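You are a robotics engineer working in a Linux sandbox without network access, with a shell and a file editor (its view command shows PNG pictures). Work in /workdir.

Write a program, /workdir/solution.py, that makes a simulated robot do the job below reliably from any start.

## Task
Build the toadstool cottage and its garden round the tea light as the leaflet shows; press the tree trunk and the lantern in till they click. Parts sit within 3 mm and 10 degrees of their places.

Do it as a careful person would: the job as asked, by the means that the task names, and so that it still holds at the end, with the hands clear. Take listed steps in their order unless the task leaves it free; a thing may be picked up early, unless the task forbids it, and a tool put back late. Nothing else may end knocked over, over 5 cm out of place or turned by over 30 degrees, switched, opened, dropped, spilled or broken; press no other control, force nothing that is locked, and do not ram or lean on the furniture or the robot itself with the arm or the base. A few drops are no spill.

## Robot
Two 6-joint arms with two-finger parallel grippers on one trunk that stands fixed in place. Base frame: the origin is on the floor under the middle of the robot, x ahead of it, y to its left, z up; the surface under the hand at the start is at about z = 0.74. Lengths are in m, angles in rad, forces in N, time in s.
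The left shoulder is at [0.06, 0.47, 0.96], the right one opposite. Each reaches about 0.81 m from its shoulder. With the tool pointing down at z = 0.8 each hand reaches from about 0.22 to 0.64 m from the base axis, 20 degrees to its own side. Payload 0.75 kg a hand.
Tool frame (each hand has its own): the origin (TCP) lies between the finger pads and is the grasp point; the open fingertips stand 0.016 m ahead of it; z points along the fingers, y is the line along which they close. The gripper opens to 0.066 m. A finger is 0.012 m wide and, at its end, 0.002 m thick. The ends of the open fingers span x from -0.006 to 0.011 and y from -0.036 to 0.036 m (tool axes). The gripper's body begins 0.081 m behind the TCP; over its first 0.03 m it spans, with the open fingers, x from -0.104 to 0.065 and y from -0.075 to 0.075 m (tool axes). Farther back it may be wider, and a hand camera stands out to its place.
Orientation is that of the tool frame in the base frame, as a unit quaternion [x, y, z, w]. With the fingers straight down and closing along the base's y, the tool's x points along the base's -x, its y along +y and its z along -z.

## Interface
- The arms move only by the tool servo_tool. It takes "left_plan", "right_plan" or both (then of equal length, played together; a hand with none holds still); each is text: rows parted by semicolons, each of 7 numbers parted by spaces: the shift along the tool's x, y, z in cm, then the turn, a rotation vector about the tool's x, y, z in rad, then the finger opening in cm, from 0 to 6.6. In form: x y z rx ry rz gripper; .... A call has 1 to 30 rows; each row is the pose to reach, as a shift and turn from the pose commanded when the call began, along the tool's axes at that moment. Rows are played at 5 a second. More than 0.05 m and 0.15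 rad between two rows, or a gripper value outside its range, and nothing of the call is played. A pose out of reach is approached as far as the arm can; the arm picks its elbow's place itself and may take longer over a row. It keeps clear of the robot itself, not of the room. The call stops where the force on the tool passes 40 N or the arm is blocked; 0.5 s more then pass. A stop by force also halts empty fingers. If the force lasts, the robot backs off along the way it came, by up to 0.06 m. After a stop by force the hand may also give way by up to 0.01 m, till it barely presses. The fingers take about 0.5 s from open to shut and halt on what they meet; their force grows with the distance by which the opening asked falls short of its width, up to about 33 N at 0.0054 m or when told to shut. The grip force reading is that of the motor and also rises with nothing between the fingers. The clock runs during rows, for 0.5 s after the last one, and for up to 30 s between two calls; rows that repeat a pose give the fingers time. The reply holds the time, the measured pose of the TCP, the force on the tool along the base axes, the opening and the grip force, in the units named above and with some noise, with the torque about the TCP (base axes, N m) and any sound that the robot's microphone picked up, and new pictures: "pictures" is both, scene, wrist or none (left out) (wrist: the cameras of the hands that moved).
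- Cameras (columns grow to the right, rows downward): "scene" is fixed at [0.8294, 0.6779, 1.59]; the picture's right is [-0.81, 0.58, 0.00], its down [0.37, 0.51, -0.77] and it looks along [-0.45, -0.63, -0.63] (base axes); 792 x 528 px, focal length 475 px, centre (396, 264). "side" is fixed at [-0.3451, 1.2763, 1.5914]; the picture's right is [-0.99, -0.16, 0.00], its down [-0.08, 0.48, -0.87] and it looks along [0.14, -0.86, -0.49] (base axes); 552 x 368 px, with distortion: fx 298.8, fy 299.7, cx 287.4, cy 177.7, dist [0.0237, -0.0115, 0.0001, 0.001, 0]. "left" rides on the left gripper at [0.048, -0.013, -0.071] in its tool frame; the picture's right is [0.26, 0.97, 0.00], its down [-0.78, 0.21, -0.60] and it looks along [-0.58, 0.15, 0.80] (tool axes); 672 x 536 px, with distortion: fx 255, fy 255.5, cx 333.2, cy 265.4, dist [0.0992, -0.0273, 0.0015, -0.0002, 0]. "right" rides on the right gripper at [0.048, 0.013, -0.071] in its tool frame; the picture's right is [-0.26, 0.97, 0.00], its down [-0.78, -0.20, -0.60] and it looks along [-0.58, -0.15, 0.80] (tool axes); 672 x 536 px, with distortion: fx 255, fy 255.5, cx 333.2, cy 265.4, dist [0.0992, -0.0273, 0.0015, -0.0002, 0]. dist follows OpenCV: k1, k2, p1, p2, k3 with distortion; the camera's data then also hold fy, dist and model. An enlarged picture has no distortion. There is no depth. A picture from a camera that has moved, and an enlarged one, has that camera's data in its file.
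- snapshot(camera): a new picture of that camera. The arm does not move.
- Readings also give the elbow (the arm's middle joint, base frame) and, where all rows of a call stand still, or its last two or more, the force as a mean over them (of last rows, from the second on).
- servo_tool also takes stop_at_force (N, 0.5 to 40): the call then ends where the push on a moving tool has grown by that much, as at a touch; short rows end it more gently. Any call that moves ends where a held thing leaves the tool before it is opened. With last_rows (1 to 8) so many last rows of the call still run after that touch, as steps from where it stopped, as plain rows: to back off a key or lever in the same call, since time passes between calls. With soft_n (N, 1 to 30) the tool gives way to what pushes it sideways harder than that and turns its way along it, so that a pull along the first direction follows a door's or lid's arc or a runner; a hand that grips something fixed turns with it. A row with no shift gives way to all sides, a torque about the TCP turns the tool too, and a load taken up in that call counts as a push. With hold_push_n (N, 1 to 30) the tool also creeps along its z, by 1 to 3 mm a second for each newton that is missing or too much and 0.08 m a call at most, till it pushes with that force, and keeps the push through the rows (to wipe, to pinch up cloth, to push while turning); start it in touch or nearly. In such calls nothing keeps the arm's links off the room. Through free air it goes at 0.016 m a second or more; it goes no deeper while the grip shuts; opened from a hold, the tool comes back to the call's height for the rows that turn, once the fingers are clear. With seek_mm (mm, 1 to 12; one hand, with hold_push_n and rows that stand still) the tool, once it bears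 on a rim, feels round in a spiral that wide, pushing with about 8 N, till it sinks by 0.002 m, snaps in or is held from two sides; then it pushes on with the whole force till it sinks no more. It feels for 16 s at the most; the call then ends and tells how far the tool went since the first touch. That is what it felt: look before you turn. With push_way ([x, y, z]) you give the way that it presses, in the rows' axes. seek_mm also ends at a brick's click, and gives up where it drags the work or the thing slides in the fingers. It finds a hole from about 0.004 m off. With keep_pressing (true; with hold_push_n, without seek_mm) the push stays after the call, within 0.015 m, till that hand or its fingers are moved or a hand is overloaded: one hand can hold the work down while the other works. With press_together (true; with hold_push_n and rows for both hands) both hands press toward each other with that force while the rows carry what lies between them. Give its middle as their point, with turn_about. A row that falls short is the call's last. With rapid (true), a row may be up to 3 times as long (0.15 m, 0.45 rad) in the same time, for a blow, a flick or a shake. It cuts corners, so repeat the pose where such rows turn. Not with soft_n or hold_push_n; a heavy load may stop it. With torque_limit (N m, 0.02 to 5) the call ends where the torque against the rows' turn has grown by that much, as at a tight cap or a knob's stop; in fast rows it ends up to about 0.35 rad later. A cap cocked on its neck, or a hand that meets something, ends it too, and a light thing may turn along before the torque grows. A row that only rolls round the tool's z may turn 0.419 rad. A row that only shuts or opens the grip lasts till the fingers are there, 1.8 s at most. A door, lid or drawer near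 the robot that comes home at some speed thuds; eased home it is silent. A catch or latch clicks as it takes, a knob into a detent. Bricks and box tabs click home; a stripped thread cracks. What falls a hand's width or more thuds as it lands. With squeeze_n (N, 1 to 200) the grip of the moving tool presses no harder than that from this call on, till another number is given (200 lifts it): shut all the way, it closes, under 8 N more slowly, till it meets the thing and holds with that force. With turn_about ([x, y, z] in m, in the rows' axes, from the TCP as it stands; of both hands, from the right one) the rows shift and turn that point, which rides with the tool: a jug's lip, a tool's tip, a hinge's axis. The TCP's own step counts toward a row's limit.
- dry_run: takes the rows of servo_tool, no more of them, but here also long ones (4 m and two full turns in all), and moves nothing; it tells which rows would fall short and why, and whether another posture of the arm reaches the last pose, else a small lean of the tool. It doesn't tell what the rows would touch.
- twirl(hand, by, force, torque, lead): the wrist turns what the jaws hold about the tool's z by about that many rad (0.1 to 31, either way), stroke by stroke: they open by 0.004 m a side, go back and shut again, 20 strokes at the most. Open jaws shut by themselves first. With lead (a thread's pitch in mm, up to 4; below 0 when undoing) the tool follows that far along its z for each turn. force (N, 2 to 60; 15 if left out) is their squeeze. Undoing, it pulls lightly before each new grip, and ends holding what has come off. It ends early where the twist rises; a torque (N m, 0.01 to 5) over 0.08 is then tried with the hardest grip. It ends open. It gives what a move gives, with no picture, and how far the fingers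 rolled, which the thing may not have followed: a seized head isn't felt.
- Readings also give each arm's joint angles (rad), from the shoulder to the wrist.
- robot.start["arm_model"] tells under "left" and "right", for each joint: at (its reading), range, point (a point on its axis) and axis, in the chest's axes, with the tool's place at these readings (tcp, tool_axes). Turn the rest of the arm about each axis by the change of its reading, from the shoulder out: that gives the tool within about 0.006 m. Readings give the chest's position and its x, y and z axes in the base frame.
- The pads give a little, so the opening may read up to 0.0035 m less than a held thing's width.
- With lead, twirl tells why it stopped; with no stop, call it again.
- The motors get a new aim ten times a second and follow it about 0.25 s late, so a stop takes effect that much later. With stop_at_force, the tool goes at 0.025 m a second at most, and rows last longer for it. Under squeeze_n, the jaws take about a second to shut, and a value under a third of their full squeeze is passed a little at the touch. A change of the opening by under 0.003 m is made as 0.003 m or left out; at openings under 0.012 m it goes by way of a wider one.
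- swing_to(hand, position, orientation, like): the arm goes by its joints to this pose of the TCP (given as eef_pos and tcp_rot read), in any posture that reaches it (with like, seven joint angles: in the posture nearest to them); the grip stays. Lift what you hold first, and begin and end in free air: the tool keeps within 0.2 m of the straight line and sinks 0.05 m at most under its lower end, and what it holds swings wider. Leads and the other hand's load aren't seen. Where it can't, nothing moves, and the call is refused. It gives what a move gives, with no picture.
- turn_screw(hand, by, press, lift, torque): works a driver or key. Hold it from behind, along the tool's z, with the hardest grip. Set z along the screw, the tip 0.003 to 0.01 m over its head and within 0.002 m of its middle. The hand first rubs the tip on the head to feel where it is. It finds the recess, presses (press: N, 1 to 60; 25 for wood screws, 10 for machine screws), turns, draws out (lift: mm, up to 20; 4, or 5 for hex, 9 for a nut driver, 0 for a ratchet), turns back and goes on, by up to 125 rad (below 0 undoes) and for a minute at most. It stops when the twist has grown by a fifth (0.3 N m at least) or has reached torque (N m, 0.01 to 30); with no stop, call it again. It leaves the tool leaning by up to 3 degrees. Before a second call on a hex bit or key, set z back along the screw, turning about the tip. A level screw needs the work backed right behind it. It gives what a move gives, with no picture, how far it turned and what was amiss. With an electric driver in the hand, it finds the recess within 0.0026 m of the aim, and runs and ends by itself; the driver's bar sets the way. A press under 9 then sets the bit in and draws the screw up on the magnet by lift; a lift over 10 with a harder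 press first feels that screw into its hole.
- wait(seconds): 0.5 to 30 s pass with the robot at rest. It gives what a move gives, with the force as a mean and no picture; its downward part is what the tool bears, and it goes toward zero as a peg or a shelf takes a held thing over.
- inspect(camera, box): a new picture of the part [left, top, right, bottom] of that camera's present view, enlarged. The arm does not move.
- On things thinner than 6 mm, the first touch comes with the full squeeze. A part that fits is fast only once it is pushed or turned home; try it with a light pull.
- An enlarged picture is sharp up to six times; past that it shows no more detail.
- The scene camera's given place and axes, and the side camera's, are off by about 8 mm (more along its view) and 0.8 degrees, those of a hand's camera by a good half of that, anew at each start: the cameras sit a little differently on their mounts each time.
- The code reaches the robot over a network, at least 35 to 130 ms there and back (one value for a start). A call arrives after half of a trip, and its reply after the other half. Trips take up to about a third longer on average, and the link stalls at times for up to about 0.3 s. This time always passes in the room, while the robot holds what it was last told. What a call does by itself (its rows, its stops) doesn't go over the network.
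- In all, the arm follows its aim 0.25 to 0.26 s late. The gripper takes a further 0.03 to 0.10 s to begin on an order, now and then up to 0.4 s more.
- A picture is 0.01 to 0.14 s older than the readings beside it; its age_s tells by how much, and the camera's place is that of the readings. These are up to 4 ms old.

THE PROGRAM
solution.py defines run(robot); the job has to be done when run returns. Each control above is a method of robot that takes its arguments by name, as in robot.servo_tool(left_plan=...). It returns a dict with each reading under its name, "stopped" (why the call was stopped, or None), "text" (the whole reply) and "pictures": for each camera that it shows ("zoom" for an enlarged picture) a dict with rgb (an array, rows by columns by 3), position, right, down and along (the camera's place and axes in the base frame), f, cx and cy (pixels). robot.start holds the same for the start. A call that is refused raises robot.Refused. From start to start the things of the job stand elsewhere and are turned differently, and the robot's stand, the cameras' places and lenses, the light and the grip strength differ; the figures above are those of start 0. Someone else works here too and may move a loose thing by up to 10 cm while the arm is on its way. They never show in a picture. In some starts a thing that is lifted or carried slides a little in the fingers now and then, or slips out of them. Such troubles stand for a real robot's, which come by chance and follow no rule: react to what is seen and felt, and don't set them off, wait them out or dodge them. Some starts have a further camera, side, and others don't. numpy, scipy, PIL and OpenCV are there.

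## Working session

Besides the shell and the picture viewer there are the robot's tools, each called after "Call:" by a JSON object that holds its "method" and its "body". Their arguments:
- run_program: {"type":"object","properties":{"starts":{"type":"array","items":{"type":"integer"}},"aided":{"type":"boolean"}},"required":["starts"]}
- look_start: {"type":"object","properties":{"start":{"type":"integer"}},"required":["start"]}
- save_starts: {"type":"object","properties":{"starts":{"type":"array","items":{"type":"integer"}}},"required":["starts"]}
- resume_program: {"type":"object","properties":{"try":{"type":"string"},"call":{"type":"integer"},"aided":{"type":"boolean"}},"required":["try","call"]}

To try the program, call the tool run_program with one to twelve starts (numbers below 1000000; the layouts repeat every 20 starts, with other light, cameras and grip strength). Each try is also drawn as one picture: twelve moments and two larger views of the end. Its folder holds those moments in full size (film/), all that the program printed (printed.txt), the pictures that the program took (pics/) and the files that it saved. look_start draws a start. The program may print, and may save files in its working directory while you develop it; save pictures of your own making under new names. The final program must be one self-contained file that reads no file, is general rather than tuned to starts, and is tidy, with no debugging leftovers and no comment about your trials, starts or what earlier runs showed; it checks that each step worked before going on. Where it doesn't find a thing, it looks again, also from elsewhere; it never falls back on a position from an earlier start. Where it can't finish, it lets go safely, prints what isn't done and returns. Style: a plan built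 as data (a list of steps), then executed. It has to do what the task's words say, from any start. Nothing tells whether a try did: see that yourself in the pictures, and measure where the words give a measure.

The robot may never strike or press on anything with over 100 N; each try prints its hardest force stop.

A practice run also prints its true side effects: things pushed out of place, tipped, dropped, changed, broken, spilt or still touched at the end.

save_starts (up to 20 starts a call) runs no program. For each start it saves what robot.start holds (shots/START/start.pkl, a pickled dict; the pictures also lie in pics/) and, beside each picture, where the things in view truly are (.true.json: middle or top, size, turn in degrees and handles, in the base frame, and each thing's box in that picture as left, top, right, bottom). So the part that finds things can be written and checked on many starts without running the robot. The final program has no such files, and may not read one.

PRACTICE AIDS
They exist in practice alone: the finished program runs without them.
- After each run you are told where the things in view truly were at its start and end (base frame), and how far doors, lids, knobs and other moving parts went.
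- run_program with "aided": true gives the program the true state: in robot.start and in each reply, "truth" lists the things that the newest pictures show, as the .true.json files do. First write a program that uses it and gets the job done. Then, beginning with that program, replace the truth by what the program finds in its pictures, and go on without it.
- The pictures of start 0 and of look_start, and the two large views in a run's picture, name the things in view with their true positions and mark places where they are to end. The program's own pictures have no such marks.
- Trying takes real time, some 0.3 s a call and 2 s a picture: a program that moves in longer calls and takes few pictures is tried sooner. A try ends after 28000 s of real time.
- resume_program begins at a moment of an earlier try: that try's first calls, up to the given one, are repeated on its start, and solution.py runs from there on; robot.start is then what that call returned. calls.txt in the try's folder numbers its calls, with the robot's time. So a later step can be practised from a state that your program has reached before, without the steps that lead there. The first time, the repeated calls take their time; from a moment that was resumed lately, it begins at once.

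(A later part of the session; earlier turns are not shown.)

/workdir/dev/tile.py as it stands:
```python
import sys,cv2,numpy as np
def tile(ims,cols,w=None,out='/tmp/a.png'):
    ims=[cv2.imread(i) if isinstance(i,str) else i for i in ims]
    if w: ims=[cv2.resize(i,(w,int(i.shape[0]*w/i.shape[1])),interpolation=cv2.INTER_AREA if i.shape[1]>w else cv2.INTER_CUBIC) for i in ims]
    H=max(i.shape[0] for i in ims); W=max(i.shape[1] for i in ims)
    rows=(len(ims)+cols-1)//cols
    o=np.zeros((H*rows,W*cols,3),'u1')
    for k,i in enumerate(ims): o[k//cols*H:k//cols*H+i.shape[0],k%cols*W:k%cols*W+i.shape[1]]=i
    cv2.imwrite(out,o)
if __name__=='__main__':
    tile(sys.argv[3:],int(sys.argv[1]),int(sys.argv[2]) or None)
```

```bash
cd /workdir && cat src/d_parts.py && cat dev/sv.py dev/off.py dev/t_find.py dev/ms.py
```

```text
# ---------------------------------------------------------------- the kit, in millimetres from the middle of each foot

LAWN_TOP = 20.0
PLINTH = np.array([12.0, 24.0])
TREE_HOLE, LANTERN_HOLE = (20.0, -54.0), (-26.0, -62.0)
FENCE_PLACES = [((-34.0, 62.0), -28 * DEG), ((-42.0, -18.0), 0.0)]
SPOT_LEAN = 28 * DEG


def ring_of(piece, count):
    return [piece.moved(rot_z(2 * np.pi * k / count)) for k in range(count)]


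def hole(radius, x, y, z):
    return disc("hole", radius).moved(p=(x, y, z))


def base_shape():
    fence_holes = [np.r_[place, 0] + rot_z(yaw) @ [0, y, 0] for place, yaw in FENCE_PLACES for y in (-14, 14)]
    stones = [(-27, 24, 0.0), (-38, 22, 0.31), (-49, 25, -0.16)]
    return Shape([lathe("brown", [(61, 0, 0), (61, 8.6, 1)], 35, 64), lathe("lawn", [(58, 8, 0), (58, LAWN_TOP, 3.9)], 35, 64),
                  block("stone", (*(PLINTH - 20.3), 17), (*(PLINTH + 20.3), 26), 2)]
                 + [hole(2.32, x, y, 19.2) for x, y, _ in fence_holes]
                 + [hole(2.82, *place, 19.2) for place in (TREE_HOLE, LANTERN_HOLE)]
                 + [mark("stone", circle(24) * (4.1, 6.8)).moved(rot_z(yaw), (x, y, 20.4)) for x, y, yaw in stones])


def light_shape():
    return Shape([lathe("white", [(15, 0, 0.3), (15, 16.4, 0.7)]),
                  lathe("flame", [(2.14, 16.4, 0), (3.9, 22, 0), (2.85, 26.6, 0), (0.68, 31.1, 0)], count=16)])


def wall_shape():
    """The door's slot faces -x, the windows' slots face along y."""
    def side(slot, sill):
        return [block("cream", (21, -28.1, 0), (28.1, 28.1, sill), 1.5),
                block("cream", (21, slot, 0), (28.1, 28.1, 50), 1.5), block("cream", (21, -slot, 0), (28.1, -28.1, 50), 1.5)]
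    sides = [side(0, 50)[:1], side(10, 22), side(11.1, 6.4), side(10, 22)]
    return Shape([piece.moved(rot_z(k * 90 * DEG)) for k, pieces in enumerate(sides) for piece in pieces])


def panel(colour, half_width, core, height):
    """Two faces, square to x, with a groove between them for the wall."""
    face = block(colour, (4.05, -half_width, 0), (7, half_width, height), 1.1)
    return ring_of(face, 2) + [block(colour, (-4.5, -core, 0), (4.5, core, height), 0.4)]


def on_face(piece, y, z):
    return piece.moved(rot_y(90 * DEG) @ rot_z(90 * DEG), (7.3, y, z))


def door_shape():
    return Shape(panel("brown", 14, 10.4, 35.5) + [on_face(disc("yellow", 4.3), 0, 27.4), on_face(disc("yellow", 2.4), 9, 14.7)])


def window_shape():
    panes = [block("yellow", (x * 6.5, y, z - 3.2), (x * 7.35, y * 9, z + 3.2)) for x in (-1, 1) for y in (-1, 1) for z in (6.05, 14.5)]
    return Shape(panel("blue", 13, 9.4, 20.5) + panes)


def roof_shape():
    profile = [(45.4, 0), (46.1, 2.5), (45.45, 7), (43, 13), (38.1, 19), (31.5, 24), (23.4, 28), (7, 31)]
    return Shape([lathe("red", [(r, z, 0) for r, z in profile], count=56), lathe("brown", [(7.5, 30, 0), (7.5, 50, 0.8)], count=24)]
                 + ring_of(disc("hole", 2.4).moved(rot_y(SPOT_LEAN), (26.5, 0, 25.6)), 4))


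def peg(colour, radius, length):
    return lathe(colour, [(radius - 0.9, 0, 0), (radius, 1.3, 0), (radius, length, 0)], count=16)


def spot_shape():
    return Shape([peg("wood", 1.96, 12), lathe("white", [(8.3, 11.75, 1.76), (8.3, 20.1, 2.98)], count=32)])


def trunk_shape():
    return Shape([peg("wood", 2.5, 11.5), lathe("brown", [(7.7, 11, 0.5), (6.7, 30.9, 0.5)], count=24),
                  lathe("wood", [(2, 30, 0), (2, 71.5, 0), (1.06, 72.8, 0)], count=16)])


def tier_shape(colour, skirt, cone, lobe, bore):
    """skirt: radius and height of the solid foot; lobe: how far the nine lobes reach, their radius and height."""
    reach, radius, height = lobe
    lobes = ring_of(lathe(colour, [(radius, 0, 1), (radius, height, 2.5)], count=16).moved(p=(reach - radius, 0, 0)), 9)
    pieces = [lathe(colour, [(skirt[0], 0, 1), (*skirt, 2)], count=27), lathe(colour, [(r, z, 0) for r, z in cone], count=27)]
    return Shape(pieces + lobes + ([hole(2.6, 0, 0, cone[-1][1] - 0.4)] if bore else []))


def fence_shape():
    """It runs along y."""
    posts = [block("white", (-3.57, y - 4.36, 9.3), (3.57, y + 4.36, 36.2), 2.7) for y in (-14, 0, 14)]
    rails = [block("white", (-2, -19.95, z - 2.24), (2, 19.95, z + 2.24), 1) for z in (17.3, 27.4)]
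    return Shape(posts + rails + [peg("wood", 1.96, 10).moved(p=(0, y, 0)) for y in (-14, 14)])


def lantern_shape():
    return Shape([peg("wood", 2.5, 11.5), lathe("iron", [(6.07, 11.15, 0.5), (6.07, 16.3, 1.5)], count=24),
                  lathe("iron", [(3.2, 16, 0), (3.2, 38.5, 0)], count=16),
                  lathe("yellow", [(6.36, 38.1, 0.5), (6.97, 51.4, 0)], count=24),
                  lathe("iron", [(8.6, 51.4, 0.3), (2.6, 57.2, 0)], count=24)])


@dataclass
class Kind:
    shape: Shape
    paint: str              # by which it is looked for
    count: int
    turns: int              # how often it repeats itself round its z axis
    rests: list             # those of its own directions that may point down when it lies about
    grips: list = ()        # the point between the fingertips, the axis they close along, its width, a cost
    mistakes: list = ()     # turns about its middle after which it looks much the same
    firm_grips: list = ()   # in which the fingers bear on a shoulder when they press
    leans: list = ()        # directions that may point down when it is let go, and from which it tips onto its foot

    @property
    def layovers(self):
        """The ways in which it may be put down: things on pegs lie, the others stand."""
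        return [rest for rest in self.rests if rest[0]][-1:] if "wood" in self.shape.colours else [FOOT]

    @property
    def makeshifts(self):
        """Worse ways in which it may be put down."""
        return [rest for rest in (*self.leans, *self.rests) if rest not in (FOOT, *self.layovers)]

    def settled(self, T):
        """The pose on the mat into which it sinks when it is let go at T."""
        rests = [T[:3, :3] @ rot_z(2 * np.pi * k / self.turns) @ unit(rest) for rest in self.rests for k in range(self.turns)]
        points = apply(T, self.shape.points)
        lowest = points[points[:, 2].argmin()]
        T = pose(shortest_turn(min(rests, key=UP.dot), -UP), lowest) @ shifted(T, -lowest)
        return shifted(T, -UP * apply(T, self.shape.points)[:, 2].min())

    def nearest(self, goal, T):
        """Of the poses that look like the goal, the one that is nearest to T."""
        M = goal[:3, :3].T @ T[:3, :3]
        yaw, period = np.arctan2(M[1, 0] - M[0, 1], M[0, 0] + M[1, 1]), 2 * np.pi / self.turns
        return goal @ pose(rot_z(yaw if self.turns == ROUND else np.round(yaw / period) * period))

    @cached_property
    def painted(self):
        return Shape([piece for piece in self.shape.pieces if piece.colour == self.paint])


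ROUND = 36
FOOT, HEAD, FACE, BACK, EDGE, OTHER_EDGE = (0, 0, -1), (0, 0, 1), (1, 0, 0), (-1, 0, 0), (0, 1, 0), (0, -1, 0)
TIER_LEANS = [(0.7, 0, -1), (1.6, 0, -1)]
HALF_TURN, CUBE_TURNS = [rot_z(np.pi)], Rotation.create_group("O").as_matrix()


def across(*levels, period=10, cost=0.0):
    """Grips across the axis of a round thing, each given by its height and the width there."""
    return [((0, 0, z), rot_z(a * DEG)[:, 1], width, cost) for z, width in levels for a in range(0, period, 10)]


def panel_grips(height, aside, width):
    return ([((0, y, height - 4), FACE, 14, abs(y) * 0.03) for y in (-aside, 0, aside)]
            + [((0, 0, z), EDGE, width, 1.5) for z in (height - 4, height / 2)])


WALL_GRIPS = ([((0, 0, 14), EDGE, 56.2, 0.0)]
              + [((x, 0, z), EDGE, 56.2, 0.3) for x in (-18, 18) for z in (24, 42)]
              + [((0, y, z), FACE, 56.2, 0.3) for y in (-19, 19) for z in (24, 42)] + [((24.55, 0, 44), FACE, 7.1, 1.0)])
FENCE_GRIPS = ([((0, y, 31.5), FACE, 7.1, abs(y) * 0.02) for y in (-14, 0, 14)]
               + [((x, 0, 28), EDGE, 39.9, 0.5 + abs(x) * 0.2) for x in (-2.5, 0, 2.5)])
POST_GRIPS = across((21, 6.4))
LANTERN_GRIPS = across((16, 12.1), (45, 13.5), (53, 17)) + POST_GRIPS + [((0, 0, 28.6), axis, 57.2, 1.5) for axis in (HEAD, FOOT)]
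SPOT_GRIPS = across((17, 16.6)) + across((14, 16.6), cost=0.5) + across((6, 3.9), cost=1.5)

KINDS = {
    "base": Kind(base_shape(), "lawn", 1, 1, [FOOT], mistakes=HALF_TURN),
    "roof": Kind(roof_shape(), "red", 1, 4, [FOOT], across((45, 15), period=90)),
    "rack": Kind(Shape([block("rack", (-16, -93.2, 0), (16, 93.2, 14), 1)]), "rack", 2, 2, [FOOT]),
    "block": Kind(Shape([block("rack", (-17, -17.5, 0), (17, 17.5, 14), 1)]), "rack", 1, 4, [FOOT]),
    "wall": Kind(wall_shape(), "cream", 1, 1, [FOOT, FACE, BACK, EDGE, OTHER_EDGE], WALL_GRIPS, CUBE_TURNS),
    "tea light": Kind(light_shape(), "flame", 1, ROUND, [FOOT, FACE], across((13, 30), (9, 30))),
    "large tier": Kind(tier_shape("dark green", (22, 8.3), [(20.4, 7), (12, 14.5), (4, 15.7)], (23.4, 8.5, 8.6), True),
                       "dark green", 1, 9, [FOOT, (0.4, 0, 1)], across((6.5, 46), period=40), leans=TIER_LEANS),
    "medium tier": Kind(tier_shape("green", (17.1, 8.2), [(15.9, 7), (7.8, 13.6), (3.8, 15)], (18.3, 5.8, 8.6), True),
                        "green", 1, 9, [FOOT, (0.5, 0, 1)], across((6.5, 36), period=40), leans=TIER_LEANS),
    "small tier": Kind(tier_shape("light green", (12.1, 7.8), [(11.2, 7), (3.35, 23.3), (2, 24.3)], (13.3, 3.6, 8.6), False),
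                       "light green", 1, 9, [FOOT, (1, 0, 0.55)], across((6.5, 26.5), period=40), leans=TIER_LEANS[:1]),
    "window": Kind(window_shape(), "blue", 2, 2, [FOOT, FACE, EDGE], panel_grips(20.5, 6, 26)),
    "door": Kind(door_shape(), "brown", 1, 1, [FOOT, BACK, FACE, EDGE, OTHER_EDGE], panel_grips(35.5, 7, 28), HALF_TURN),
    "lantern": Kind(lantern_shape(), "yellow", 1, ROUND, [(1, 0, -0.063), FOOT], LANTERN_GRIPS, firm_grips=POST_GRIPS),
    "trunk": Kind(trunk_shape(), "brown", 1, ROUND, [FOOT, FACE], across((28, 13.8), (22, 14.4))),
    "fence": Kind(fence_shape(), "white", 2, 2, [FOOT, FACE], FENCE_GRIPS),
    "spot": Kind(spot_shape(), "white", 4, ROUND, [FOOT, HEAD, FACE, (1, 0, -0.55)], SPOT_GRIPS),
}
"""replays a later survey of a run"""
from off import *
def later_survey(run,k,last):
    """state k, and the survey whose last call is `last`"""
    b=offline(run,k); L=logs.load(run); views=[]; n=last; recs=[]
    while n>0 and L[n][1]!='inspect' and len(recs)<24:
        if L[n][3]['pictures']: recs.append(L[n])
        n-=1
    for rec in recs[::-1]:
        for a in b.arms:
            if a.side in rec[3]['pictures']:
                logs.rgb(rec[3]['pictures'][a.side]); a.read(rec[3]); views.append((a,a.look()))
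    return b,[a.locate(v) for a,v in views]
"""an offline Builder from a saved state"""
from lib import *
_dbg=open('/workdir/dev/x_debug.py').read(); exec(_dbg[_dbg.index('def restore('):_dbg.index("@wrap(Builder,'build')")])
def offline(run,k,call=None):
    L=logs.load(run) if call else None; st=pickle.load(open(f'/workdir/runs/{run}/state{k:02d}.pkl','rb')).get('first') or L[0][3]
    for p in st['pictures'].values(): p['rgb']=np.zeros((536,672,3),'u1')
    class R: start=st
    b=Builder(R); restore(b,pickle.load(open(f'/workdir/runs/{run}/state{k:02d}.pkl','rb'))); b.surveys=1
    for a in b.arms:
        a.angles=a.aim.copy()
        if call: a.read(L[call][3]); a.aim=a.angles-sag(a.angles)
        def play(aims,span=None,a=a,**k): print(a.side,len(aims),'rows',aims[-1], a.calibration.tool(aims[-1])[:3,3]); a.aim=aims[-1]; a.angles=a.aim+sag(a.aim)
        a.play=play
    return b
from lib import *
import io,contextlib
def process(run,verbose=False):
    start=int(run.split('start')[1]); t0=time.time(); f=f'/tmp/sv_{run}.pkl'
    arms,V=survey_views(run); t1=time.time(); out=io.StringIO()
    with contextlib.redirect_stdout(out):
        B={}
        for s in V: w=World(); w.find('base',1,Volume(V[s],[[0.35,-0.25],[0.7,0.2]],0.025),V[s]); B[s]=w.things
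        if not all(B.values()): sys.stderr.write(out.getvalue())
        d=B['left'][0].T[:3,3]-B['right'][0].T[:3,3]; cells=np.round(d/CELL)*CELL*(1,1,0); arms['right'].calibration.shift(cells)
        for v in V['right']: arms['right'].locate(v)
        views=V['left']+V['right']; t2=time.time(); vol=Volume(views,WORKSPACE); mat=vol.mat(); t3=time.time()
        stand=vol.leaflets(mat[1,0]+0.01); [(vol.erase(b,0),vol.erase(b,0.04,0.5)) for b in stand]; w=World(mat,stand); vol.erase(w.slab,-MM)
        for name,kind in KINDS.items(): w.find(name,kind.count,vol,views)
        things=w.things
    if verbose: print(out.getvalue())
    o=origin(start)-things[0].T[:3,3]*(1,1,0); msg=[]
    for t in all_truth(start):
        if t['name'] not in KIND: continue
        k,T=truth_pose(t,o); c=np.array(t['centre'])-o; m=[x for x in things if x.name==k]
        if not m: msg.append(k+' MISSING'); continue
        x=min(m,key=lambda x:norm(x.centre-c)); e=norm(x.centre-c)*1e3; tilt=angle_between(x.T[:3,2],UP)/DEG
        per=360/KINDS[k].turns; yaw=(difference(x.T,T)[2]/DEG+per/2)%per-per/2 if per>50 and tilt<5 else 0
        if e>2 or abs(tilt-t['tilt'])>4 or abs(yaw)>3: msg.append(f"{k} e={e:.1f} tilt {tilt:.0f}/{t['tilt']} yaw {yaw:.0f}")
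    sc={}
    for x in things: sc.setdefault(x.name,[]).append(fit_body(x.shape,x.T,best_views(views,x.centre,7,w.screens(x.centre,[x])),certainty(0.01,1e-3),(0.8,),w.screens(x.centre,[x])).score)
    print(run,'placed',sum(bool(v.sighting and v.sighting.placed) for v in views),'tie',(d-cells)*1e3,'mat',(mat.mean(0)-things[0].T[:2,3])*1e3,len(stand),'t %.0f %.0f %.0f %.0f'%(t1-t0,t2-t1,t3-t2,time.time()-t3),msg)
    print('    ',' '.join(k[:6]+':'+','.join('%.2f'%s for s in v) for k,v in sc.items()),'LACK' ,[k for k in KINDS if len(sc.get(k,[]))<KINDS[k].count])
    pickle.dump(dict(things=[(x.name,x.T) for x in things],mat=mat,stand=[b.shape.points for b in stand],cal={s:(a.calibration.given,a.calibration.values) for s,a in arms.items()},cells=cells),open(f'/workdir/dev/w_{start%20}.pkl','wb'))
    return things,views,vol
if __name__=='__main__':
    for r in sys.argv[2:]: process(r,sys.argv[1]=='v')
# ms.py RUN:n ... -> /tmp/a.png
import sys,cv2,numpy as np
ims=[]
for a in sys.argv[2:]:
    s,n=a.split(':'); im=cv2.imread(f'/workdir/runs/{sys.argv[1]}_start{s}/m{int(n):03d}.jpg'); cv2.putText(im,s,(5,45),0,0.6,(0,0,255),2); ims.append(im)
w=max(i.shape[1] for i in ims); ims=[np.pad(i,((0,0),(0,w-i.shape[1]),(0,0))) for i in ims]
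if len(ims)>2:
    ims+=[ims[0]*0]*(len(ims)%2); im=np.vstack([np.hstack(ims[i:i+2]) for i in range(0,len(ims),2)]); im=cv2.resize(im,None,fx=0.8,fy=0.8,interpolation=cv2.INTER_AREA)
else: im=np.vstack(ims)
cv2.imwrite('/tmp/a.png',im)
```

```bash
cd /workdir && ls runs/026_start51/pics | tail -30 | head -5; ls runs/026_start51/pics | sed -n '1,5p'; cat dev/mont.py | head -30; sed -n 320,353p runs/026_start51/calls.txt | cut -c1-120; cat dev/logs.py
```

```text
551_right.json
551_right.png
552_right.json
552_right.png
553_right.json
000_left.json
000_left.png
000_right.json
000_right.png
000_scene.json
import pickle, cv2, numpy as np, json
def topdown(p, x0=0.2,x1=0.75,y0=-0.52,y1=0.48,res=0.002,z=0.752):
    xs=np.arange(x1,x0,-res); ys=np.arange(y1,y0,-res)
    X,Y=np.meshgrid(xs,ys,indexing='ij')
    P=np.stack([X,Y,np.full_like(X,z)],-1)-p['position']
    d=P@p['along']
    u=P@p['right']/d*p['f']+p['cx']; v=P@p['down']/d*p['f']+p['cy']
    return cv2.remap(p['rgb'],u.astype('f4'),v.astype('f4'),cv2.INTER_CUBIC)
ims=[]
for s in range(20):
    d=pickle.load(open(f'shots/{s}/start.pkl','rb'))
    p=d['pictures']['scene']
    print(s,p['position'],p['f'],list(d['pictures']),p['rgb'].shape, d['pictures']['left']['f'], d['pictures']['left']['rgb'].shape, np.round(d['arm_model']['left']['point'][1],3), d['chest position'])
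    im=topdown(p)[:,:,::-1].copy()
    cv2.putText(im,str(s),(5,20),0,0.7,(0,0,255),2)
    ims.append(im)
cv2.imwrite('/tmp/a.png',np.vstack([np.hstack(ims[i*4:i*4+4]) for i in range(5)]))
320 718.8 s servo_tool
321 721.9 s servo_tool
322 723.6 s servo_tool
323 724.4 s servo_tool
324 725.3 s swing_to
325 729.8 s servo_tool
326 733.9 s servo_tool
327 737.1 s servo_tool
328 739.6 s servo_tool
329 744.3 s servo_tool
330 749.9 s servo_tool
331 753.2 s servo_tool
332 756.1 s servo_tool
333 759.6 s servo_tool
334 761.9 s servo_tool
335 765.4 s servo_tool
336 767.7 s servo_tool
337 772.1 s servo_tool
338 775.3 s servo_tool
339 778.2 s servo_tool
340 781.5 s servo_tool
341 785.2 s servo_tool
342 788.8 s servo_tool
343 793.0 s servo_tool
344 796.1 s servo_tool
345 800.6 s servo_tool
346 805.7 s servo_tool
347 808.0 s servo_tool
348 811.0 s servo_tool
349 814.1 s servo_tool
350 817.0 s servo_tool
351 820.3 s servo_tool
352 839.1 s servo_tool
353 842.9 s servo_tool
import pickle, glob, cv2, numpy as np, os
def load(run):
    """list of (n,name,kw,reply) with picture paths attached"""
    out=[]; f=open(f'/workdir/runs/{run}/log.pkl','rb')
    try:
        while 1: out.append(pickle.load(f))
    except EOFError: pass
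    files=sorted(glob.glob(f'/workdir/runs/{run}/pics/*.png'))
    groups={}
    for p in files:
        b=os.path.basename(p)[:-4].split('_'); groups.setdefault(int(b[0]),{})[b[1]]=p
    gs=[groups[k] for k in sorted(groups)]; i=0
    for rec in out:
        d=rec[3]
        if d['pictures']:
            while set(gs[i])!=set(d['pictures']): i+=1
            for c in d['pictures']: d['pictures'][c]['path']=gs[i][c]
            i+=1
    return out
def rgb(p):
    p['rgb']=cv2.imread(p['path'])[:,:,::-1].copy(); return p
def notes(run):
    out=[]; f=open(f'/workdir/runs/{run}/notes.pkl','rb')
    try:
        while 1: out.append(pickle.load(f))
    except EOFError: pass
    return out
```

```bash
cd /workdir && cut -c1-330 runs/026_start56/printed.txt | head -70
```

```text
Looking anew, as the base has not been found.
Looking anew, as the base has not been found.
Looking anew, as the base has not been found.
Looking anew, as the base has not been found.
[133] CONFIRM []
[133] SURVEY new: 15 lack ['base', 'trunk', 'fence', 'spot'] moved []
[133] ===== 0 tea light real 561 clock 417.1
Looking anew, as the base has not been found.
[158] CONFIRM []
[158] SURVEY new: [('base', [533.0, 51.0, 13.0]), ('rack', [600.0, -177.0, 7.0]), ('wall', [542.0, 363.0, 23.0]), ('tea light', [392.0, 400.0, 8.0]), ('small tier', [511.0, 304.0, 13.0]), ('window', [416.0, -171.0, 13.0]), ('door', [353.0, -35.0, 18.0]), ('trunk', [600.0, -250.0, 39.0]), ('fence', [600.0, -190.0, 22.0]), ('fence
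[158] ===== 0 tea light real 718 clock 526.7
[158] PICK tea light left [392.11 399.53   7.53] tilt 9 w 30.0 open 41.0 q [-0.09  0.39  2.16 -0.29  0.63 -1.51]
[160]   m1 tea light s=0.58 n=372 d( -2.0  -3.1   1.1)mm ( -3.4  -1.7   1.1)deg doubt 0.48
[160] SURPRISE the tea light lies otherwise than it seemed
[160] PICK tea light left [389.6  397.24   8.09] tilt 12 w 30.0 open 41.0 q [-0.06  0.37  2.2  -0.42  0.59 -1.39]
[163]   m2 tea light s=0.42 n=578 d( -0.9   2.2  -1.3)mm (  2.8   1.7  -1.0)deg doubt 0.31
[165]   m3 tea light s=0.38 n=827 d(  4.3   0.6   2.0)mm ( -0.2  -0.1   0.1)deg doubt 0.29
[165] SURPRISE the tea light lies otherwise than it seemed
[165] PICK tea light left [393.54 399.43   9.14] tilt 10 w 30.0 open 41.0 q [-0.08  0.39  2.16 -0.32  0.64 -1.48]
[168]   m4 tea light s=0.32 n=1023 d( -3.5  -4.3   1.8)mm (-12.8  -0.8   0.6)deg doubt 0.33
[168] SURPRISE the tea light lies otherwise than it seemed
[168] PICK tea light left [389.8  397.84   8.8 ] tilt 22 w 30.0 open 41.0 q [ 0.05  0.41  2.19 -0.69  0.68 -1.04]
[170]   m5 tea light s=0.35 n=1203 d( -0.6   2.7  -2.0)mm ( 12.7   1.1  -0.9)deg doubt 0.22
[170] SURPRISE the tea light lies otherwise than it seemed
[170] PICK tea light left [389.6  397.83   8.92] tilt 10 w 30.0 open 41.0 q [-0.09  0.38  2.17 -0.32  0.63 -1.48]
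[172]   m6 tea light s=0.36 n=1381 d(  0.4  -1.2  -0.7)mm ( -1.9   0.2  -0.1)deg doubt 0.24
[174]   m7 tea light FAILED
Looking anew, as the tea light is not where it was expected.
[200] CONFIRM ['window 0.00/0 0.0', 'window 0.00/0 0.0']
[200] SURVEY new: [('rack', [597.0, -182.0, 14.0]), ('wall', [543.0, 362.0, 24.0]), ('tea light', [391.0, 401.0, 9.0]), ('small tier', [505.0, 305.0, 12.0]), ('window', [415.0, -170.0, 10.0]), ('window', [343.0, 124.0, 11.0]), ('spot', [643.0, 278.0, 0.0]), ('spot', [439.0, -51.0, 10.0])] lack ['spot'] moved [('block', 3.4), ('r
[200] ===== 0 tea light real 977 clock 698.4
[200] PICK tea light left [390.84 400.74   9.24] tilt 10 w 30.0 open 41.0 q [-0.07  0.39  2.16 -0.33  0.65 -1.45]
[202]   m8 tea light s=0.43 n=394 d( -1.3  -1.7   1.3)mm (  0.8  -0.4   0.2)deg doubt 0.38
[205]   m9 tea light s=0.48 n=629 d(  3.1   0.4  -0.3)mm (  0.4  -0.2   0.1)deg doubt 0.30
[206]   settle left d(  3.2   0.8  -3.1)mm (  0.0  -0.0   0.0)deg x1 left [ 0.36  0.29 -0.68]
[208]   slide left [  0.56   0.19 -26.22] short [ 0.83 -0.72  0.33] F [0.18 0.28 1.48]
[209]   m10 tea light s=0.84 n=298 d( -0.3   0.0  -0.3)mm ( -0.1  -0.0   0.0)deg doubt 0.21
[210]   fingers left span 0.0 opening 28.2 grip 20.7
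[210]   held  pad in thing [-0.59  0.53 13.3 ]
[211]   slide left [ 0.  0. 35.] short [0.18 0.1  0.3 ] F [-0.33  0.2  -3.27]
[212]   m11 tea light s=0.85 n=279 d(  0.3   0.1  -0.1)mm (  0.0  -0.2   0.1)deg doubt 0.27
[212] PLACE tea light [545.8   74.66  19.58] tilt 22 drop 0 open 40.7 q [-0.7   0.9   1.09  0.07  0.8  -0.23]
[218]   m12 base s=0.61 n=448 d( -3.9  -1.1   0.8)mm (  0.1  -0.1  -0.1)deg doubt 0.10
[218]     anchor [-0.15 -0.29  0.07]
[218]   m13 tea light s=0.54 n=381 d( -0.2  -0.1  -0.2)mm ( -0.1  -0.2   0.0)deg doubt 0.19
[218]     height 11.9 aside 4.40 turn 0.3
[221]   settle left d( -3.4  -2.8  -1.4)mm (  0.0   0.0   0.0)deg x3 left [ 0.23  0.36 -1.5 ]
[225]   m14 base s=0.58 n=477 d(  0.1  -0.0  -0.1)mm (  0.0  -0.0  -0.1)deg doubt 0.10
[225]     anchor [-0.22 -0.45 -0.16]
[225]   m15 tea light s=0.54 n=397 d( -0.3   0.1  -0.1)mm (  0.1  -0.1   0.0)deg doubt 0.18
[225]     height 11.6 aside 0.70 turn 0.5
[229]   settle left d(  0.7   0.2  -1.1)mm (  0.0   0.0   0.0)deg x4 left [ 0.17 -0.53  0.91]
[233]   m16 base s=0.59 n=472 d( -0.0   0.1  -0.1)mm (  0.0  -0.0   0.0)deg doubt 0.10
[233]     anchor [-0.27 -0.51 -0.22]
[233]   m17 tea light s=0.59 n=381 d( -0.1  -0.0   0.1)mm ( -0.0   0.0  -0.0)deg doubt 0.18
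[233]     height 9.6 aside 0.48 turn 0.3
[234]   slide left [ 0.01 -0.02 -8.13] short [-0.76  0.38 -3.44] F [-0.69  0.31  6.99]
[237]   m18 base s=0.57 n=452 d(  0.1   0.2  -0.1)mm (  0.0  -0.0  -0.0)deg doubt 0.11
[237]     anchor [-0.24 -0.4  -0.14]
[237]   m19 tea light s=0.64 n=339 d(  0.0   0.0   0.0)mm (  0.4   0.7  -0.0)deg doubt 0.19
[237]     height 5.1 aside 0.50 turn 0.6
[238]   slide left [ 0.01 -0.01 -3.56] short [-0.79  0.66 -3.5 ] F [-1.92  1.93  8.36]
[241]   m20 base s=0.57 n=448 d(  0.1  -0.2   0.0)mm (  0.1   0.0  -0.0)deg doubt 0.10
[241]     anchor [-0.14 -0.25  0.11]
[241]   m21 tea light s=0.61 n=325 d(  0.2   0.1   0.1)mm (  0.1   0.4  -0.0)deg doubt 0.19
[241]     height 5.0 aside 1.42 turn 0.7
[242]   slide left [-0.    0.    5.52] short [ 1.07 -0.35  4.44] F [ 2.26 -1.77 -2.77]
[247]   m22 base s=0.59 n=475 d(  0.1  -0.2   0.2)mm ( -0.0   0.0   0.1)deg doubt 0.10
[247]     anchor [-0.2  -0.41 -0.15]
[247]   m23 tea light s=0.55 n=389 d( -0.4   0.1  -0.1)mm (  0.2   0.1  -0.0)deg doubt 0.19
```

```bash
cd /workdir && cat src/f_kinematics.py src/c_view.py
```

```text
# ---------------------------------------------------------------- kinematics
# An arm's six angles: waist, shoulder, elbow, forearm roll, wrist pitch, wrist roll.

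UPPER_ARM, FOREARM, HAND = np.array([0.0595, 0.0, 0.3]), 0.3, 0.1998
LOWEST = np.array([-3.054, -1.815, 0.035, -3.054, -1.833, -3.054])
HIGHEST = np.array([3.054, 1.222, 3.107, 3.054, 2.199, 3.054])
READING_NOISE = np.array([0.3, 0.3, 0.3, 0.5, 0.5, 1.0]) * 0.001


def spin(axis, angles):
    """Rotations about y (axis 1) or z (axis 2) for an array of angles."""
    i, j = (2, 0) if axis == 1 else (0, 1)
    R = np.zeros(np.shape(angles) + (3, 3))
    R[..., axis, axis] = 1
    R[..., i, i] = R[..., j, j] = np.cos(angles)
    R[..., j, i] = np.sin(angles)
    R[..., i, j] = -R[..., j, i]
    return R


def chain(angles):
    """The tool's pose from the shoulder, and each joint's axis and a point on it."""
    frames, R = [], np.eye(3)
    for k, axis in enumerate((2, 1, 1, 2, 1, 2)):
        R = R @ spin(axis, angles[..., k])
        frames.append(R)
    elbow = frames[1] @ UPPER_ARM
    wrist = elbow + FOREARM * frames[2][..., 2]
    T = np.zeros(angles.shape[:-1] + (4, 4))
    T[..., :3, :3], T[..., :3, 3], T[..., 3, 3] = R, wrist + HAND * R[..., 2], 1
    axes = np.stack([frame[..., axis] for frame, axis in zip(frames, (2, 1, 1, 2, 1, 2))], -2)
    return T, axes, np.stack([0 * elbow, 0 * elbow, elbow, wrist, wrist, wrist], -2)


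def forward(angles):
    return chain(angles)[0]


def backward(T):
    """The angles that give the tool this pose from the shoulder, elbow up; nan where it is out of reach."""
    wrist = T[..., :3, 3] - HAND * T[..., :3, 2]
    upper, crook = norm(UPPER_ARM), np.arctan2(UPPER_ARM[0], UPPER_ARM[2])
    cosine = (norm(wrist) ** 2 - upper ** 2 - FOREARM ** 2) / (2 * upper * FOREARM)
    bend = np.arccos(np.where(np.abs(cosine) <= 1, cosine, np.nan))
    waist = np.arctan2(wrist[..., 1], wrist[..., 0])
    shoulder = (np.arctan2(norm(wrist[..., :2]), wrist[..., 2]) - crook
                - np.arctan2(FOREARM * np.sin(bend), upper + FOREARM * np.cos(bend)))
    M = np.swapaxes(spin(2, waist) @ spin(1, shoulder + bend + crook), -1, -2) @ T[..., :3, :3]
    return np.stack([waist, shoulder, bend + crook, np.arctan2(M[..., 1, 2], M[..., 0, 2]),
                     np.arccos(np.clip(M[..., 2, 2], -1, 1)), np.arctan2(M[..., 2, 1], -M[..., 2, 0])], -1)


def levers(angles):
    """The lever of the hand's weight about each joint."""
    T, axes, points = chain(angles)
    weight = T[..., :3, 3] - 0.1 * T[..., :3, 2]
    return -np.cross(axes, weight[..., None, :] - points)[..., 2]


def differences(T, T0):
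    turns = T[..., :3, :3] @ np.swapaxes(T0[..., :3, :3], -1, -2)
    vectors = Rotation.from_matrix(turns.reshape(-1, 3, 3)).as_rotvec().reshape(turns.shape[:-1])
    return np.concatenate([vectors, T[..., :3, 3] - T0[..., :3, 3]], -1)


@dataclass
class Sighting:
    """A camera's pose as the grid gave it, with the arm's readings."""
    angles: np.ndarray
    T: np.ndarray
    information: np.ndarray
    placed: bool = False    # whether it is known in which cell of the grid it lies


class Calibration:
    """Learns from located pictures where an arm's tool and camera truly are at given readings.

    Parameters: steps of the shoulder's pose and of the camera's mount, offsets of the joints, their sag under weight.
    """
    DOUBT = np.r_[0.02, 0.02, 0.06, 0.02, 0.02, 0.02, [0.008] * 3, 0.005, 0.005, 0.008, 1e-4, [0.05] * 5, [0.01] * 4]

    def __init__(self, shoulder, mount):
        self.given = pose(p=shoulder), mount
        self.values = np.zeros(len(self.DOUBT))
        self.covariance = np.diag(self.DOUBT ** 2)
        self.samples = []

    @property
    def shoulder(self):
        return nudged(self.given[0], self.values[:6])

    @property
    def mount(self):
        return nudged(self.given[1], self.values[6:12])

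    @staticmethod
    def slack(values, angles):
        return values[12:18] + np.r_[0, values[18:] * (1, 1, 3, 3), 0] * levers(angles)

    def tool(self, angles, values=None):
        values = self.values if values is None else values
        return nudged(self.given[0], values[:6]) @ forward(angles + self.slack(values, angles))

    def camera(self, angles, values=None):
        values = self.values if values is None else values
        return self.tool(angles, values) @ nudged(self.given[1], values[6:12])

    def angles(self, tool):
        """The readings at which the tool has this pose in the world."""
        true = backward(inverse(self.shoulder) @ tool)
        return true - self.slack(self.values, true - self.slack(self.values, true))

    def slopes(self, angles):
        """The camera's poses and their derivatives by the parameters and by the readings."""
        T, h = self.camera(angles), 1e-5
        by_values = [self.camera(angles, self.values + step) for step in h * np.eye(len(self.values))]
        by_angles = [self.camera(angles + step) for step in h * np.eye(6)]
        J = np.moveaxis(differences(np.array(by_values + by_angles), T), 0, -1) / h
        return T, J[..., :-6], J[..., -6:]

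    @staticmethod
    def scatter(by_angles):
        return READING_NOISE ** 2 * by_angles @ np.swapaxes(by_angles, -1, -2) + np.linalg.inv(certainty(0.0007, 0.15 * MM))

    def expect(self, angles):
        """The camera's pose at these readings and its covariance."""
        T, by_values, by_angles = self.slopes(angles)
        return T, by_values @ self.covariance @ by_values.T + self.scatter(by_angles)

    def cells(self, angles, T, information):
        """The whole cells that a pose found from the grid has to be shifted by, or None if that can't be told yet."""
        expected, covariance = self.expect(angles)
        miss, covariance = difference(T, expected), covariance + np.linalg.inv(information + certainty(1.0, 1.0))
        sure, flat = [0, 1, 2, 5], [3, 4]
        gain = covariance[np.ix_(flat, sure)] @ np.linalg.inv(covariance[np.ix_(sure, sure)])
        doubt = np.sqrt(np.diag(covariance[np.ix_(flat, flat)] - gain @ covariance[np.ix_(sure, flat)]))
        shift = (gain @ miss[sure] - miss[flat]) / CELL
        first = not any(sample.placed for sample in self.samples)
        if first or (doubt.max() < 1.3 * MM and np.abs(shift - np.round(shift)).max() < 0.35):
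            return np.r_[np.round(shift) * CELL, 0]
        return None

    def learn(self, sample):
        """Takes in a picture, and places it and earlier ones on the grid as soon as their cells are certain."""
        self.samples = [s for s in self.samples if np.abs(s.angles - sample.angles).max() > 0.05][-120:] + [sample]
        for waiting in [s for s in self.samples if not s.placed][::-1][:6]:
            shift = self.cells(waiting.angles, waiting.T, waiting.information)
            if shift is not None:
                waiting.T, waiting.placed = shifted(waiting.T, shift), True
            if shift is not None or waiting is sample:
                self.solve()

    def shift(self, cells):
        """Counts the grid's cells from another origin."""
        self.given = shifted(self.given[0], cells), self.given[1]
        for sample in self.samples:
            sample.T = shifted(sample.T, cells)

    def solve(self):
        angles, seen = np.array([s.angles for s in self.samples]), np.array([s.T for s in self.samples])
        covariances = np.array([np.linalg.inv(s.information + certainty(1.0, 1.0))
                                + np.diag([0, 0, 0, 1.0, 1.0, 0]) * (not s.placed) for s in self.samples])
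        for _ in range(3 if len(angles) < 12 else 1):
            T, J, by_angles = self.slopes(angles)
            miss = differences(seen, T)[..., None]
            weights = np.linalg.inv(covariances + self.scatter(by_angles))
            if len(angles) >= 12:
                weights /= np.maximum(np.swapaxes(miss, 1, 2) @ weights @ miss / 25, 1)
            weighted = np.swapaxes(J, 1, 2) @ weights
            self.covariance = np.linalg.inv((weighted @ J).sum(0) + np.diag(self.DOUBT ** -2))
            self.values = self.values + self.covariance @ ((weighted @ miss).sum(0)[:, 0] - self.values / self.DOUBT ** 2)

# ---------------------------------------------------------------- pictures
# The world frame lies in the top of the cutting mat, along the lines of its grid.

CELL = 10 * MM


def given_pose(picture):
    axes = np.array([picture["right"], picture["down"], picture["along"]]).T
    return pose(Rotation.from_matrix(axes).as_matrix(), picture["position"])


class View:
    """A picture and the pose T of its camera."""

    def __init__(self, picture, T):
        self.rgb, self.T, self.given = picture["rgb"], T, given_pose(picture)
        self.size = np.array(self.rgb.shape[1::-1])
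        self.lens = picture.get("dist")
        self.focal = np.array([picture["f"], picture.get("fy", picture["f"])])
        self.middle = np.array([picture["cx"], picture["cy"]]) - ((0.4, 0.0) if self.lens is None else 0.4)
        self.balance = np.ones(3)       # gains that bring the mat to its usual colour
        self.screens = []               # bodies that hide things in this picture alone: the robot's fingers
        self.tints = ()                 # of the light that may fall on what the picture is taken for
        self.blurs = {}

    def colours(self, pixels, step):
        """The balanced colours at these pixels, smooth enough to be sampled in such steps."""
        level = int(np.clip(np.round(np.log2(step / 0.7)), 0, 3))
        if level not in self.blurs:
            self.blurs[level] = cv2.GaussianBlur(self.rgb * np.uint16(64), (0, 0), (0.6, 0.9, 1.6, 3.0)[level])
        return sample(self.blurs[level], pixels) * np.float32(self.balance / 64)

    @property
    def eye(self):
        return self.T[:3, 3]

    def pixels(self, seen):
        """Where points in the camera's frame show."""
        depth = np.maximum(seen[..., 2], 1e-4)
        x, y = seen[..., 0] / depth, seen[..., 1] / depth
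        if self.lens is not None:
            k1, k2, p1, p2, k3 = self.lens
            r2 = np.minimum(x * x + y * y, 3.2)
            k = 1 + r2 * (k1 + r2 * (k2 + r2 * k3))
            x, y = x * k + 2 * p1 * x * y + p2 * (r2 + 2 * x * x), y * k + p1 * (r2 + 2 * y * y) + 2 * p2 * x * y
        return np.clip(np.stack([x, y], -1) * self.focal + self.middle, -9999, 9999)

    def project(self, points):
        return self.pixels((points - self.eye) @ self.T[:3, :3])

    def shows(self, pixels, margin=2):
        return ((pixels >= margin) & (pixels <= self.size - 1 - margin)).all(-1)

    def rays(self, pixels):
        flat = (np.reshape(pixels, (-1, 2)) - self.middle) / self.focal
        if self.lens is not None:
            flat = cv2.undistortPointsIter(flat[:, None], np.eye(3), np.array(self.lens), None, None, (3, 30, 1e-7))[:, 0]
        return unit(np.c_[flat, np.ones(len(flat))] @ self.T[:3, :3].T)

    def on_level(self, pixels, z):
        rays = self.rays(pixels)
        return self.eye + rays * ((z - self.eye[2]) / np.minimum(rays[:, 2], -1e-3))[:, None]

    def level_map(self, xs, ys, z):
        """The pixel of each point of a level raster; rows follow xs and columns ys."""
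        R = self.T[:3, :3].astype(np.float32)
        seen = (np.float32(xs - self.eye[0])[:, None, None] * R[0] + np.float32(ys - self.eye[1])[:, None] * R[1]
                + np.float32(z - self.eye[2]) * R[2])
        return self.pixels(seen).astype(np.float32)


def sample(image, pixels, method=cv2.INTER_LINEAR):
    return cv2.remap(image, np.asarray(pixels, np.float32), None, method, borderMode=cv2.BORDER_REPLICATE)


# ---------------------------------------------------------------- where a camera is, from the grid of the mat

def grid_marks(view):
    """Points on the grid's lines as the view's present pose lays them out.

    Columns: x, y, the axis across the line, pixels per millimetre across it, the mat's colour beside it.
    """
    xs, ys = (view.eye[k] + np.arange(-0.45, 0.45, CELL) for k in (0, 1))
    coarse = view.level_map(xs, ys, 0)
    scale = np.maximum(norm(np.gradient(coarse, axis=0)), norm(np.gradient(coarse, axis=1))) / 10
    sharp = view.shows(coarse) & (scale > 0.6)
    sharp &= sample(view.rgb, coarse, cv2.INTER_NEAREST).sum(2) > 150
    if sharp.sum() < 4:
        return np.zeros((0, 7))
    step, i, j = 0.4 * MM, *np.nonzero(sharp)
    lines = [np.arange(v[k.min()] - CELL, v[k.max()] + CELL, step) for v, k in ((xs, i), (ys, j))]
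    image, shrink = view.rgb.astype(np.float32), np.median(scale[sharp]) * 0.4
    if shrink > 1.5:
        image = cv2.GaussianBlur(image, (0, 0), 0.35 * shrink)
    found = []
    for axis in (0, 1):
        across, along = lines[axis], lines[1 - axis][::2]
        pixels = view.level_map(across, along, 0) if axis == 0 else view.level_map(along, across, 0).swapaxes(0, 1)
        colour = cv2.GaussianBlur(sample(image, pixels, cv2.INTER_CUBIC), (0, 0), sigmaX=1.1, sigmaY=1.0)[:, ::3]
        pixels, along = pixels[:, ::3], along[::3]
        light = np.log(colour.sum(2).clip(30))
        middle, before, after, beside = light[6:-6], light[:-12], light[12:], (colour[:-12] + colour[12:]) / 2
        ridge, bend = middle - np.maximum(before, after), 2 * middle - light[4:-8] - light[8:-4]
        red, green, blue = np.moveaxis(beside, 2, 0)
        good = (ridge > 0.025) & (np.abs(before - after) < 0.8 * ridge) & view.shows(pixels[6:-6], 5)
        good &= (blue > 0.97 * red) & (blue > 0.95 * green) & (blue < 1.6 * red) & (red + green + blue > 150)
        i, j = np.nonzero(good[1:-1] & (bend[1:-1] > bend[:-2]) & (bend[1:-1] >= bend[2:]))
        a, b, c = bend[i, j], bend[i + 1, j], bend[i + 2, j]
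        place = np.c_[across[i + 7] + step * 0.5 * (a - c) / (a - 2 * b + c - 1e-9), along[j]]
        tangent = unit(pixels[i + 7, np.minimum(j + 1, len(along) - 1)] - pixels[i + 7, np.maximum(j - 1, 0)])
        normal = pixels[i + 8, j] - pixels[i + 7, j]
        sharpness = np.abs(tangent[:, 0] * normal[:, 1] - tangent[:, 1] * normal[:, 0]) * MM / step
        marks = np.c_[place[:, ::1 - 2 * axis], np.full(len(i), axis), sharpness, beside[i + 1, j]]
        found.append(marks[sharpness > 0.55])
    marks = np.vstack(found)
    return marks[np.random.default_rng(0).permutation(len(marks))[:4000]]


def fit_grid(view, doubt):
    """The camera's pose from the grid, up to whole cells: (pose, information, the mat's colour), or None.

    The fit starts in the clearest patch and takes in marks as soon as it can tell which line they lie on.
    doubt gives the standard deviations of the view's present turn and height.
    """
    marks = grid_marks(view)
    axis, rows = marks[:, 2].astype(int), np.arange(len(marks))
    if min((axis == 0).sum(), (axis == 1).sum()) < 25:
        return None
    sights = np.c_[marks[:, :2], np.zeros(len(marks))] - view.eye
    noise = np.hypot(0.06 * MM, 0.2 * MM / marks[:, 3])
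    patch = np.unique(np.floor(marks[:, :2] / 0.03), axis=0, return_inverse=True)[1].ravel()
    phase = np.zeros((patch.max() + 1, 2), complex)
    np.add.at(phase, (patch, axis), np.exp(2j * np.pi * marks[rows, axis] / CELL) * np.minimum(marks[:, 3], 1.5))
    prior, best = certainty(doubt[0], np.array([0.02, 0.02, doubt[1]])), None
    for seed in np.argsort(-np.abs(phase).min(1))[:4]:
        T = first = pose(p=view.eye - np.r_[np.angle(phase[seed]) / (2 * np.pi) * CELL, 0])
        spread = np.where(patch == seed, 0, 1.0)
        for round_ in range(14):
            rays = sights @ T[:3, :3].T
            reach = rays * (-T[2, 3] / rays[:, 2])[:, None]
            miss = (T[axis, 3] + reach[rows, axis] + CELL / 2) % CELL - CELL / 2
            slope = np.eye(3)[axis] - np.outer(rays[rows, axis] / rays[:, 2], UP)
            J = np.c_[np.cross(reach, slope), slope]
            if round_:
                spread = np.sum(J @ covariance * J, 1)
            loose = noise ** 2 + 4 * spread + (round_ < 4) * (1.2 * MM * 0.55 ** round_) ** 2
            weight = 0.2 * (spread < (0.6 * MM) ** 2) / noise ** 2 / (1 + miss ** 2 / (4 * loose)) ** 2
            information = J.T @ (J * weight[:, None])
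            covariance = np.linalg.inv(information + prior)
            step = -covariance @ (J.T @ (weight * miss) + prior @ difference(T, first))
            T = nudged(T, step)
            if round_ > 4 and np.abs(step[3:]).max() < 0.003 * MM:
                break
        fits = np.abs(miss) < 2.5 * noise + 0.1 * MM
        share = min(fits[axis == 0].mean(), fits[axis == 1].mean())
        if best is None or share > best[0]:
            best = share, T, information, np.median(marks[fits, 4:], axis=0) if fits.any() else None
        if share > 0.7:
            break
    share, T, information, colour = best
    cells = np.r_[np.round((view.eye - T[:3, 3])[:2] / CELL), 0]
    return (pose(T[:3, :3] @ view.T[:3, :3], T[:3, 3] + cells * CELL), information, colour) if share > 0.55 else None
```

```bash
cd /workdir && cat dev/lib.py dev/t_cal.py
```

```text
"""loads the src modules into one namespace"""
import glob,sys,os,pickle,json,time
sys.path.insert(0,'/workdir/dev')
for _f in sorted(glob.glob('/workdir/src/*.py')): exec(compile(open(_f).read(),_f,'exec'))
from tile import tile
import logs
np.set_printoptions(precision=2,suppress=True,linewidth=200)
KIND={'electric tea light':'tea light','cottage wall':'wall','brown door panel':'door','blue window panel':'window','red toadstool roof':'roof','white roof spot':'spot','large tree tier':'large tier','medium tree tier':'medium tier','small tree tier':'small tier','white fence':'fence','tree trunk':'trunk'}
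def truth(start): return json.load(open(f'/workdir/shots/{start%20}/pics/000_scene.true.json'))['things']
def all_truth(start):
    out=[]
    for f in sorted(glob.glob(f'/workdir/shots/{start%20}/pics/*.true.json')):
        for t in json.load(open(f))['things']:
            if not any(o['name']==t['name'] and np.allclose(o['centre'],t['centre'],atol=2e-3) for o in out): out.append(t)
    return out
def origin(start):
    """base centre on the mat top, in the robot's frame"""
    t=[t for t in all_truth(start) if t['name']=='tree trunk'][0]['centre']
    return np.array([round(t[0]-0.12+0.05,3),round(t[1]+0.3,3),0.749])
def truth_pose(t,o):
    k=KIND[t['name']]; yaw=t['yaw']*DEG+(np.pi/2 if k in('wall','window','fence') else -np.pi/2 if k=='door' else 0)
    return k,pose(rot_z(yaw),np.r_[t['centre'][:2],t['foot_top_z'][0]]-o)
def upright(v,P,size,px=400):
    P=np.array(P,float); z=P-v.eye; d=norm(z); z/=d; x=np.cross(z,UP) if abs(z[2])<0.97 else np.cross(np.cross(z,[0,-1.,0]),z); x=unit(x); y=np.cross(z,x)
    w=View(dict(right=[1,0,0],down=[0,1,0],along=[0,0,1],position=[0,0,0],rgb=np.zeros((px,px,3),'u1'),f=px*d/size,cx=px/2,cy=px/2),pose(np.c_[x,y,z],v.eye))
    uv=np.stack(np.meshgrid(np.arange(px),np.arange(px)),-1).reshape(-1,2)
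    w.rgb=sample(v.rgb,v.project(w.eye+w.rays(uv)).reshape(px,px,2),cv2.INTER_CUBIC); w.balance=v.balance; return w
def draw(v,bodies,im=None,col=(0,255,0),r=7,sp=5):
    im=v.rgb[:,:,::-1].copy() if im is None else im
    for b in bodies:
        P=b.shape.outline(inverse(v.T)@b.T,sp/v.focal[0])[0]
        for p in v.project(apply(b.T,P)): cv2.circle(im,tuple(np.int32(p*8)),r,col,-1,cv2.LINE_AA,3)
    return im
def closeups():
    V=pickle.load(open('/workdir/dev/V.pkl','rb')); o=origin(0)
    return [(n,side,View(logs.rgb(dict(p)),shifted(T,-o))) for n,side,p,T in V]
def show_edges(v,b,others=(),reach=1e-3,px=380,size=None,label=None):
    w=upright(v,b.centre,size or b.shape.radius*2.1,px); im=w.rgb[:,:,::-1].copy(); e=find_edges(v,b,reach,others)
    if e is not None:
        for p,q,s,ql in zip(w.project(e.points),w.project(e.points+e.outward*e.offset[:,None]),e.support,e.quality):
            cv2.circle(im,tuple(np.int32(p*8)),9,(0,255,0) if s>0.5 else (0,200,255) if s>0.25 else (0,0,255) if ql>0.25 else (255,0,255),-1,cv2.LINE_AA,3)
            if ql>0.25: cv2.line(im,tuple(np.int32(p*8)),tuple(np.int32(q*8)),(255,255,0),1,cv2.LINE_AA,3)
    if label is not None: cv2.putText(im,str(label),(5,20),0,0.6,(0,0,255),2)
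    return im
SHAPES={k:v.shape for k,v in KINDS.items()}
def survey_views(run,n=24):
    """replays the survey pictures of a run: arms, {side: views}"""
    L=logs.load(run); st=L[0][3]
    for p in st['pictures'].values(): logs.rgb(p)
    class R: start=st
    arms={s:Arm(R,s) for s in('left','right')}; V={s:[] for s in arms}
    for rec in L[1:]:
        for s in arms:
            if s in rec[3]['pictures'] and sum(map(len,V.values()))<n:
                logs.rgb(rec[3]['pictures'][s]); arms[s].read(rec[3]); V[s].append(arms[s].look())
    for s in arms:
        for v in V[s]: arms[s].locate(v)
    return arms,V
def world_of(start,run=None):
    w=pickle.load(open(f'/workdir/dev/w_{start%20}.pkl','rb')); W=World(w['mat'],[Body(Shape([solid('white',p/MM)]),np.eye(4)) for p in w['stand']]); W.things=[Thing(n,T) for n,T in w['things']]
    if run is None: return W,w
    arms,V=survey_views(run); arms['right'].calibration.shift(w['cells'])
    for v in V['right']: arms['right'].locate(v)
    return W,V['left']+V['right']
from lib import *
def canon(side,q):
    s=-1 if side=='left' else 1
    return np.array([s*q[0],q[1],q[3],s*q[4],q[5],s*q[6]])
if not os.path.exists('/tmp/cal.pkl'):
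    out={}
    for st in range(3):
        L=logs.load(f'005_start{st}')
        for n,name,kw,d,dt in L:
            for c,p in d['pictures'].items():
                if c in('left','right') and n>0:
                    v=View(logs.rgb(dict(p)),shifted(given_pose(p),[0,0,-0.749])); r=fit_grid(v,(0.06,0.015))
                    tool=pose(Rotation.from_quat(d[c+'_tcp_rot']).as_matrix(),d[c+'_eef_pos'])
                    if r: out.setdefault((st,c),[]).append((canon(c,d[c+'_joint angles']),r[0],r[1],inverse(tool)@given_pose(p)))
    pickle.dump(out,open('/tmp/cal.pkl','wb'))
out=pickle.load(open('/tmp/cal.pkl','rb'))
for (st,c),S in out.items():
    cal=Calibration([0.06,0.47 if c=='left' else -0.47,0.211],S[0][3]); txt=[]; t=time.time()
    for a,T,I,_ in S:
        E,C=cal.expect(a); s=Sighting(a,T,I); cal.learn(s); d=difference(s.T,E)
        txt.append('%s%.1f/%.1f'%('' if s.placed else '?',norm(d[3:])*1e3,np.sqrt(np.trace(C[3:,3:]))*1e3))
    print(st,c,' '.join(txt),'unplaced',sum(not s.placed for s in cal.samples),'%.2fs'%(time.time()-t))
    print('   ',cal.values*1e3); print('   ',np.sqrt(np.diag(cal.covariance))*1e3)
```

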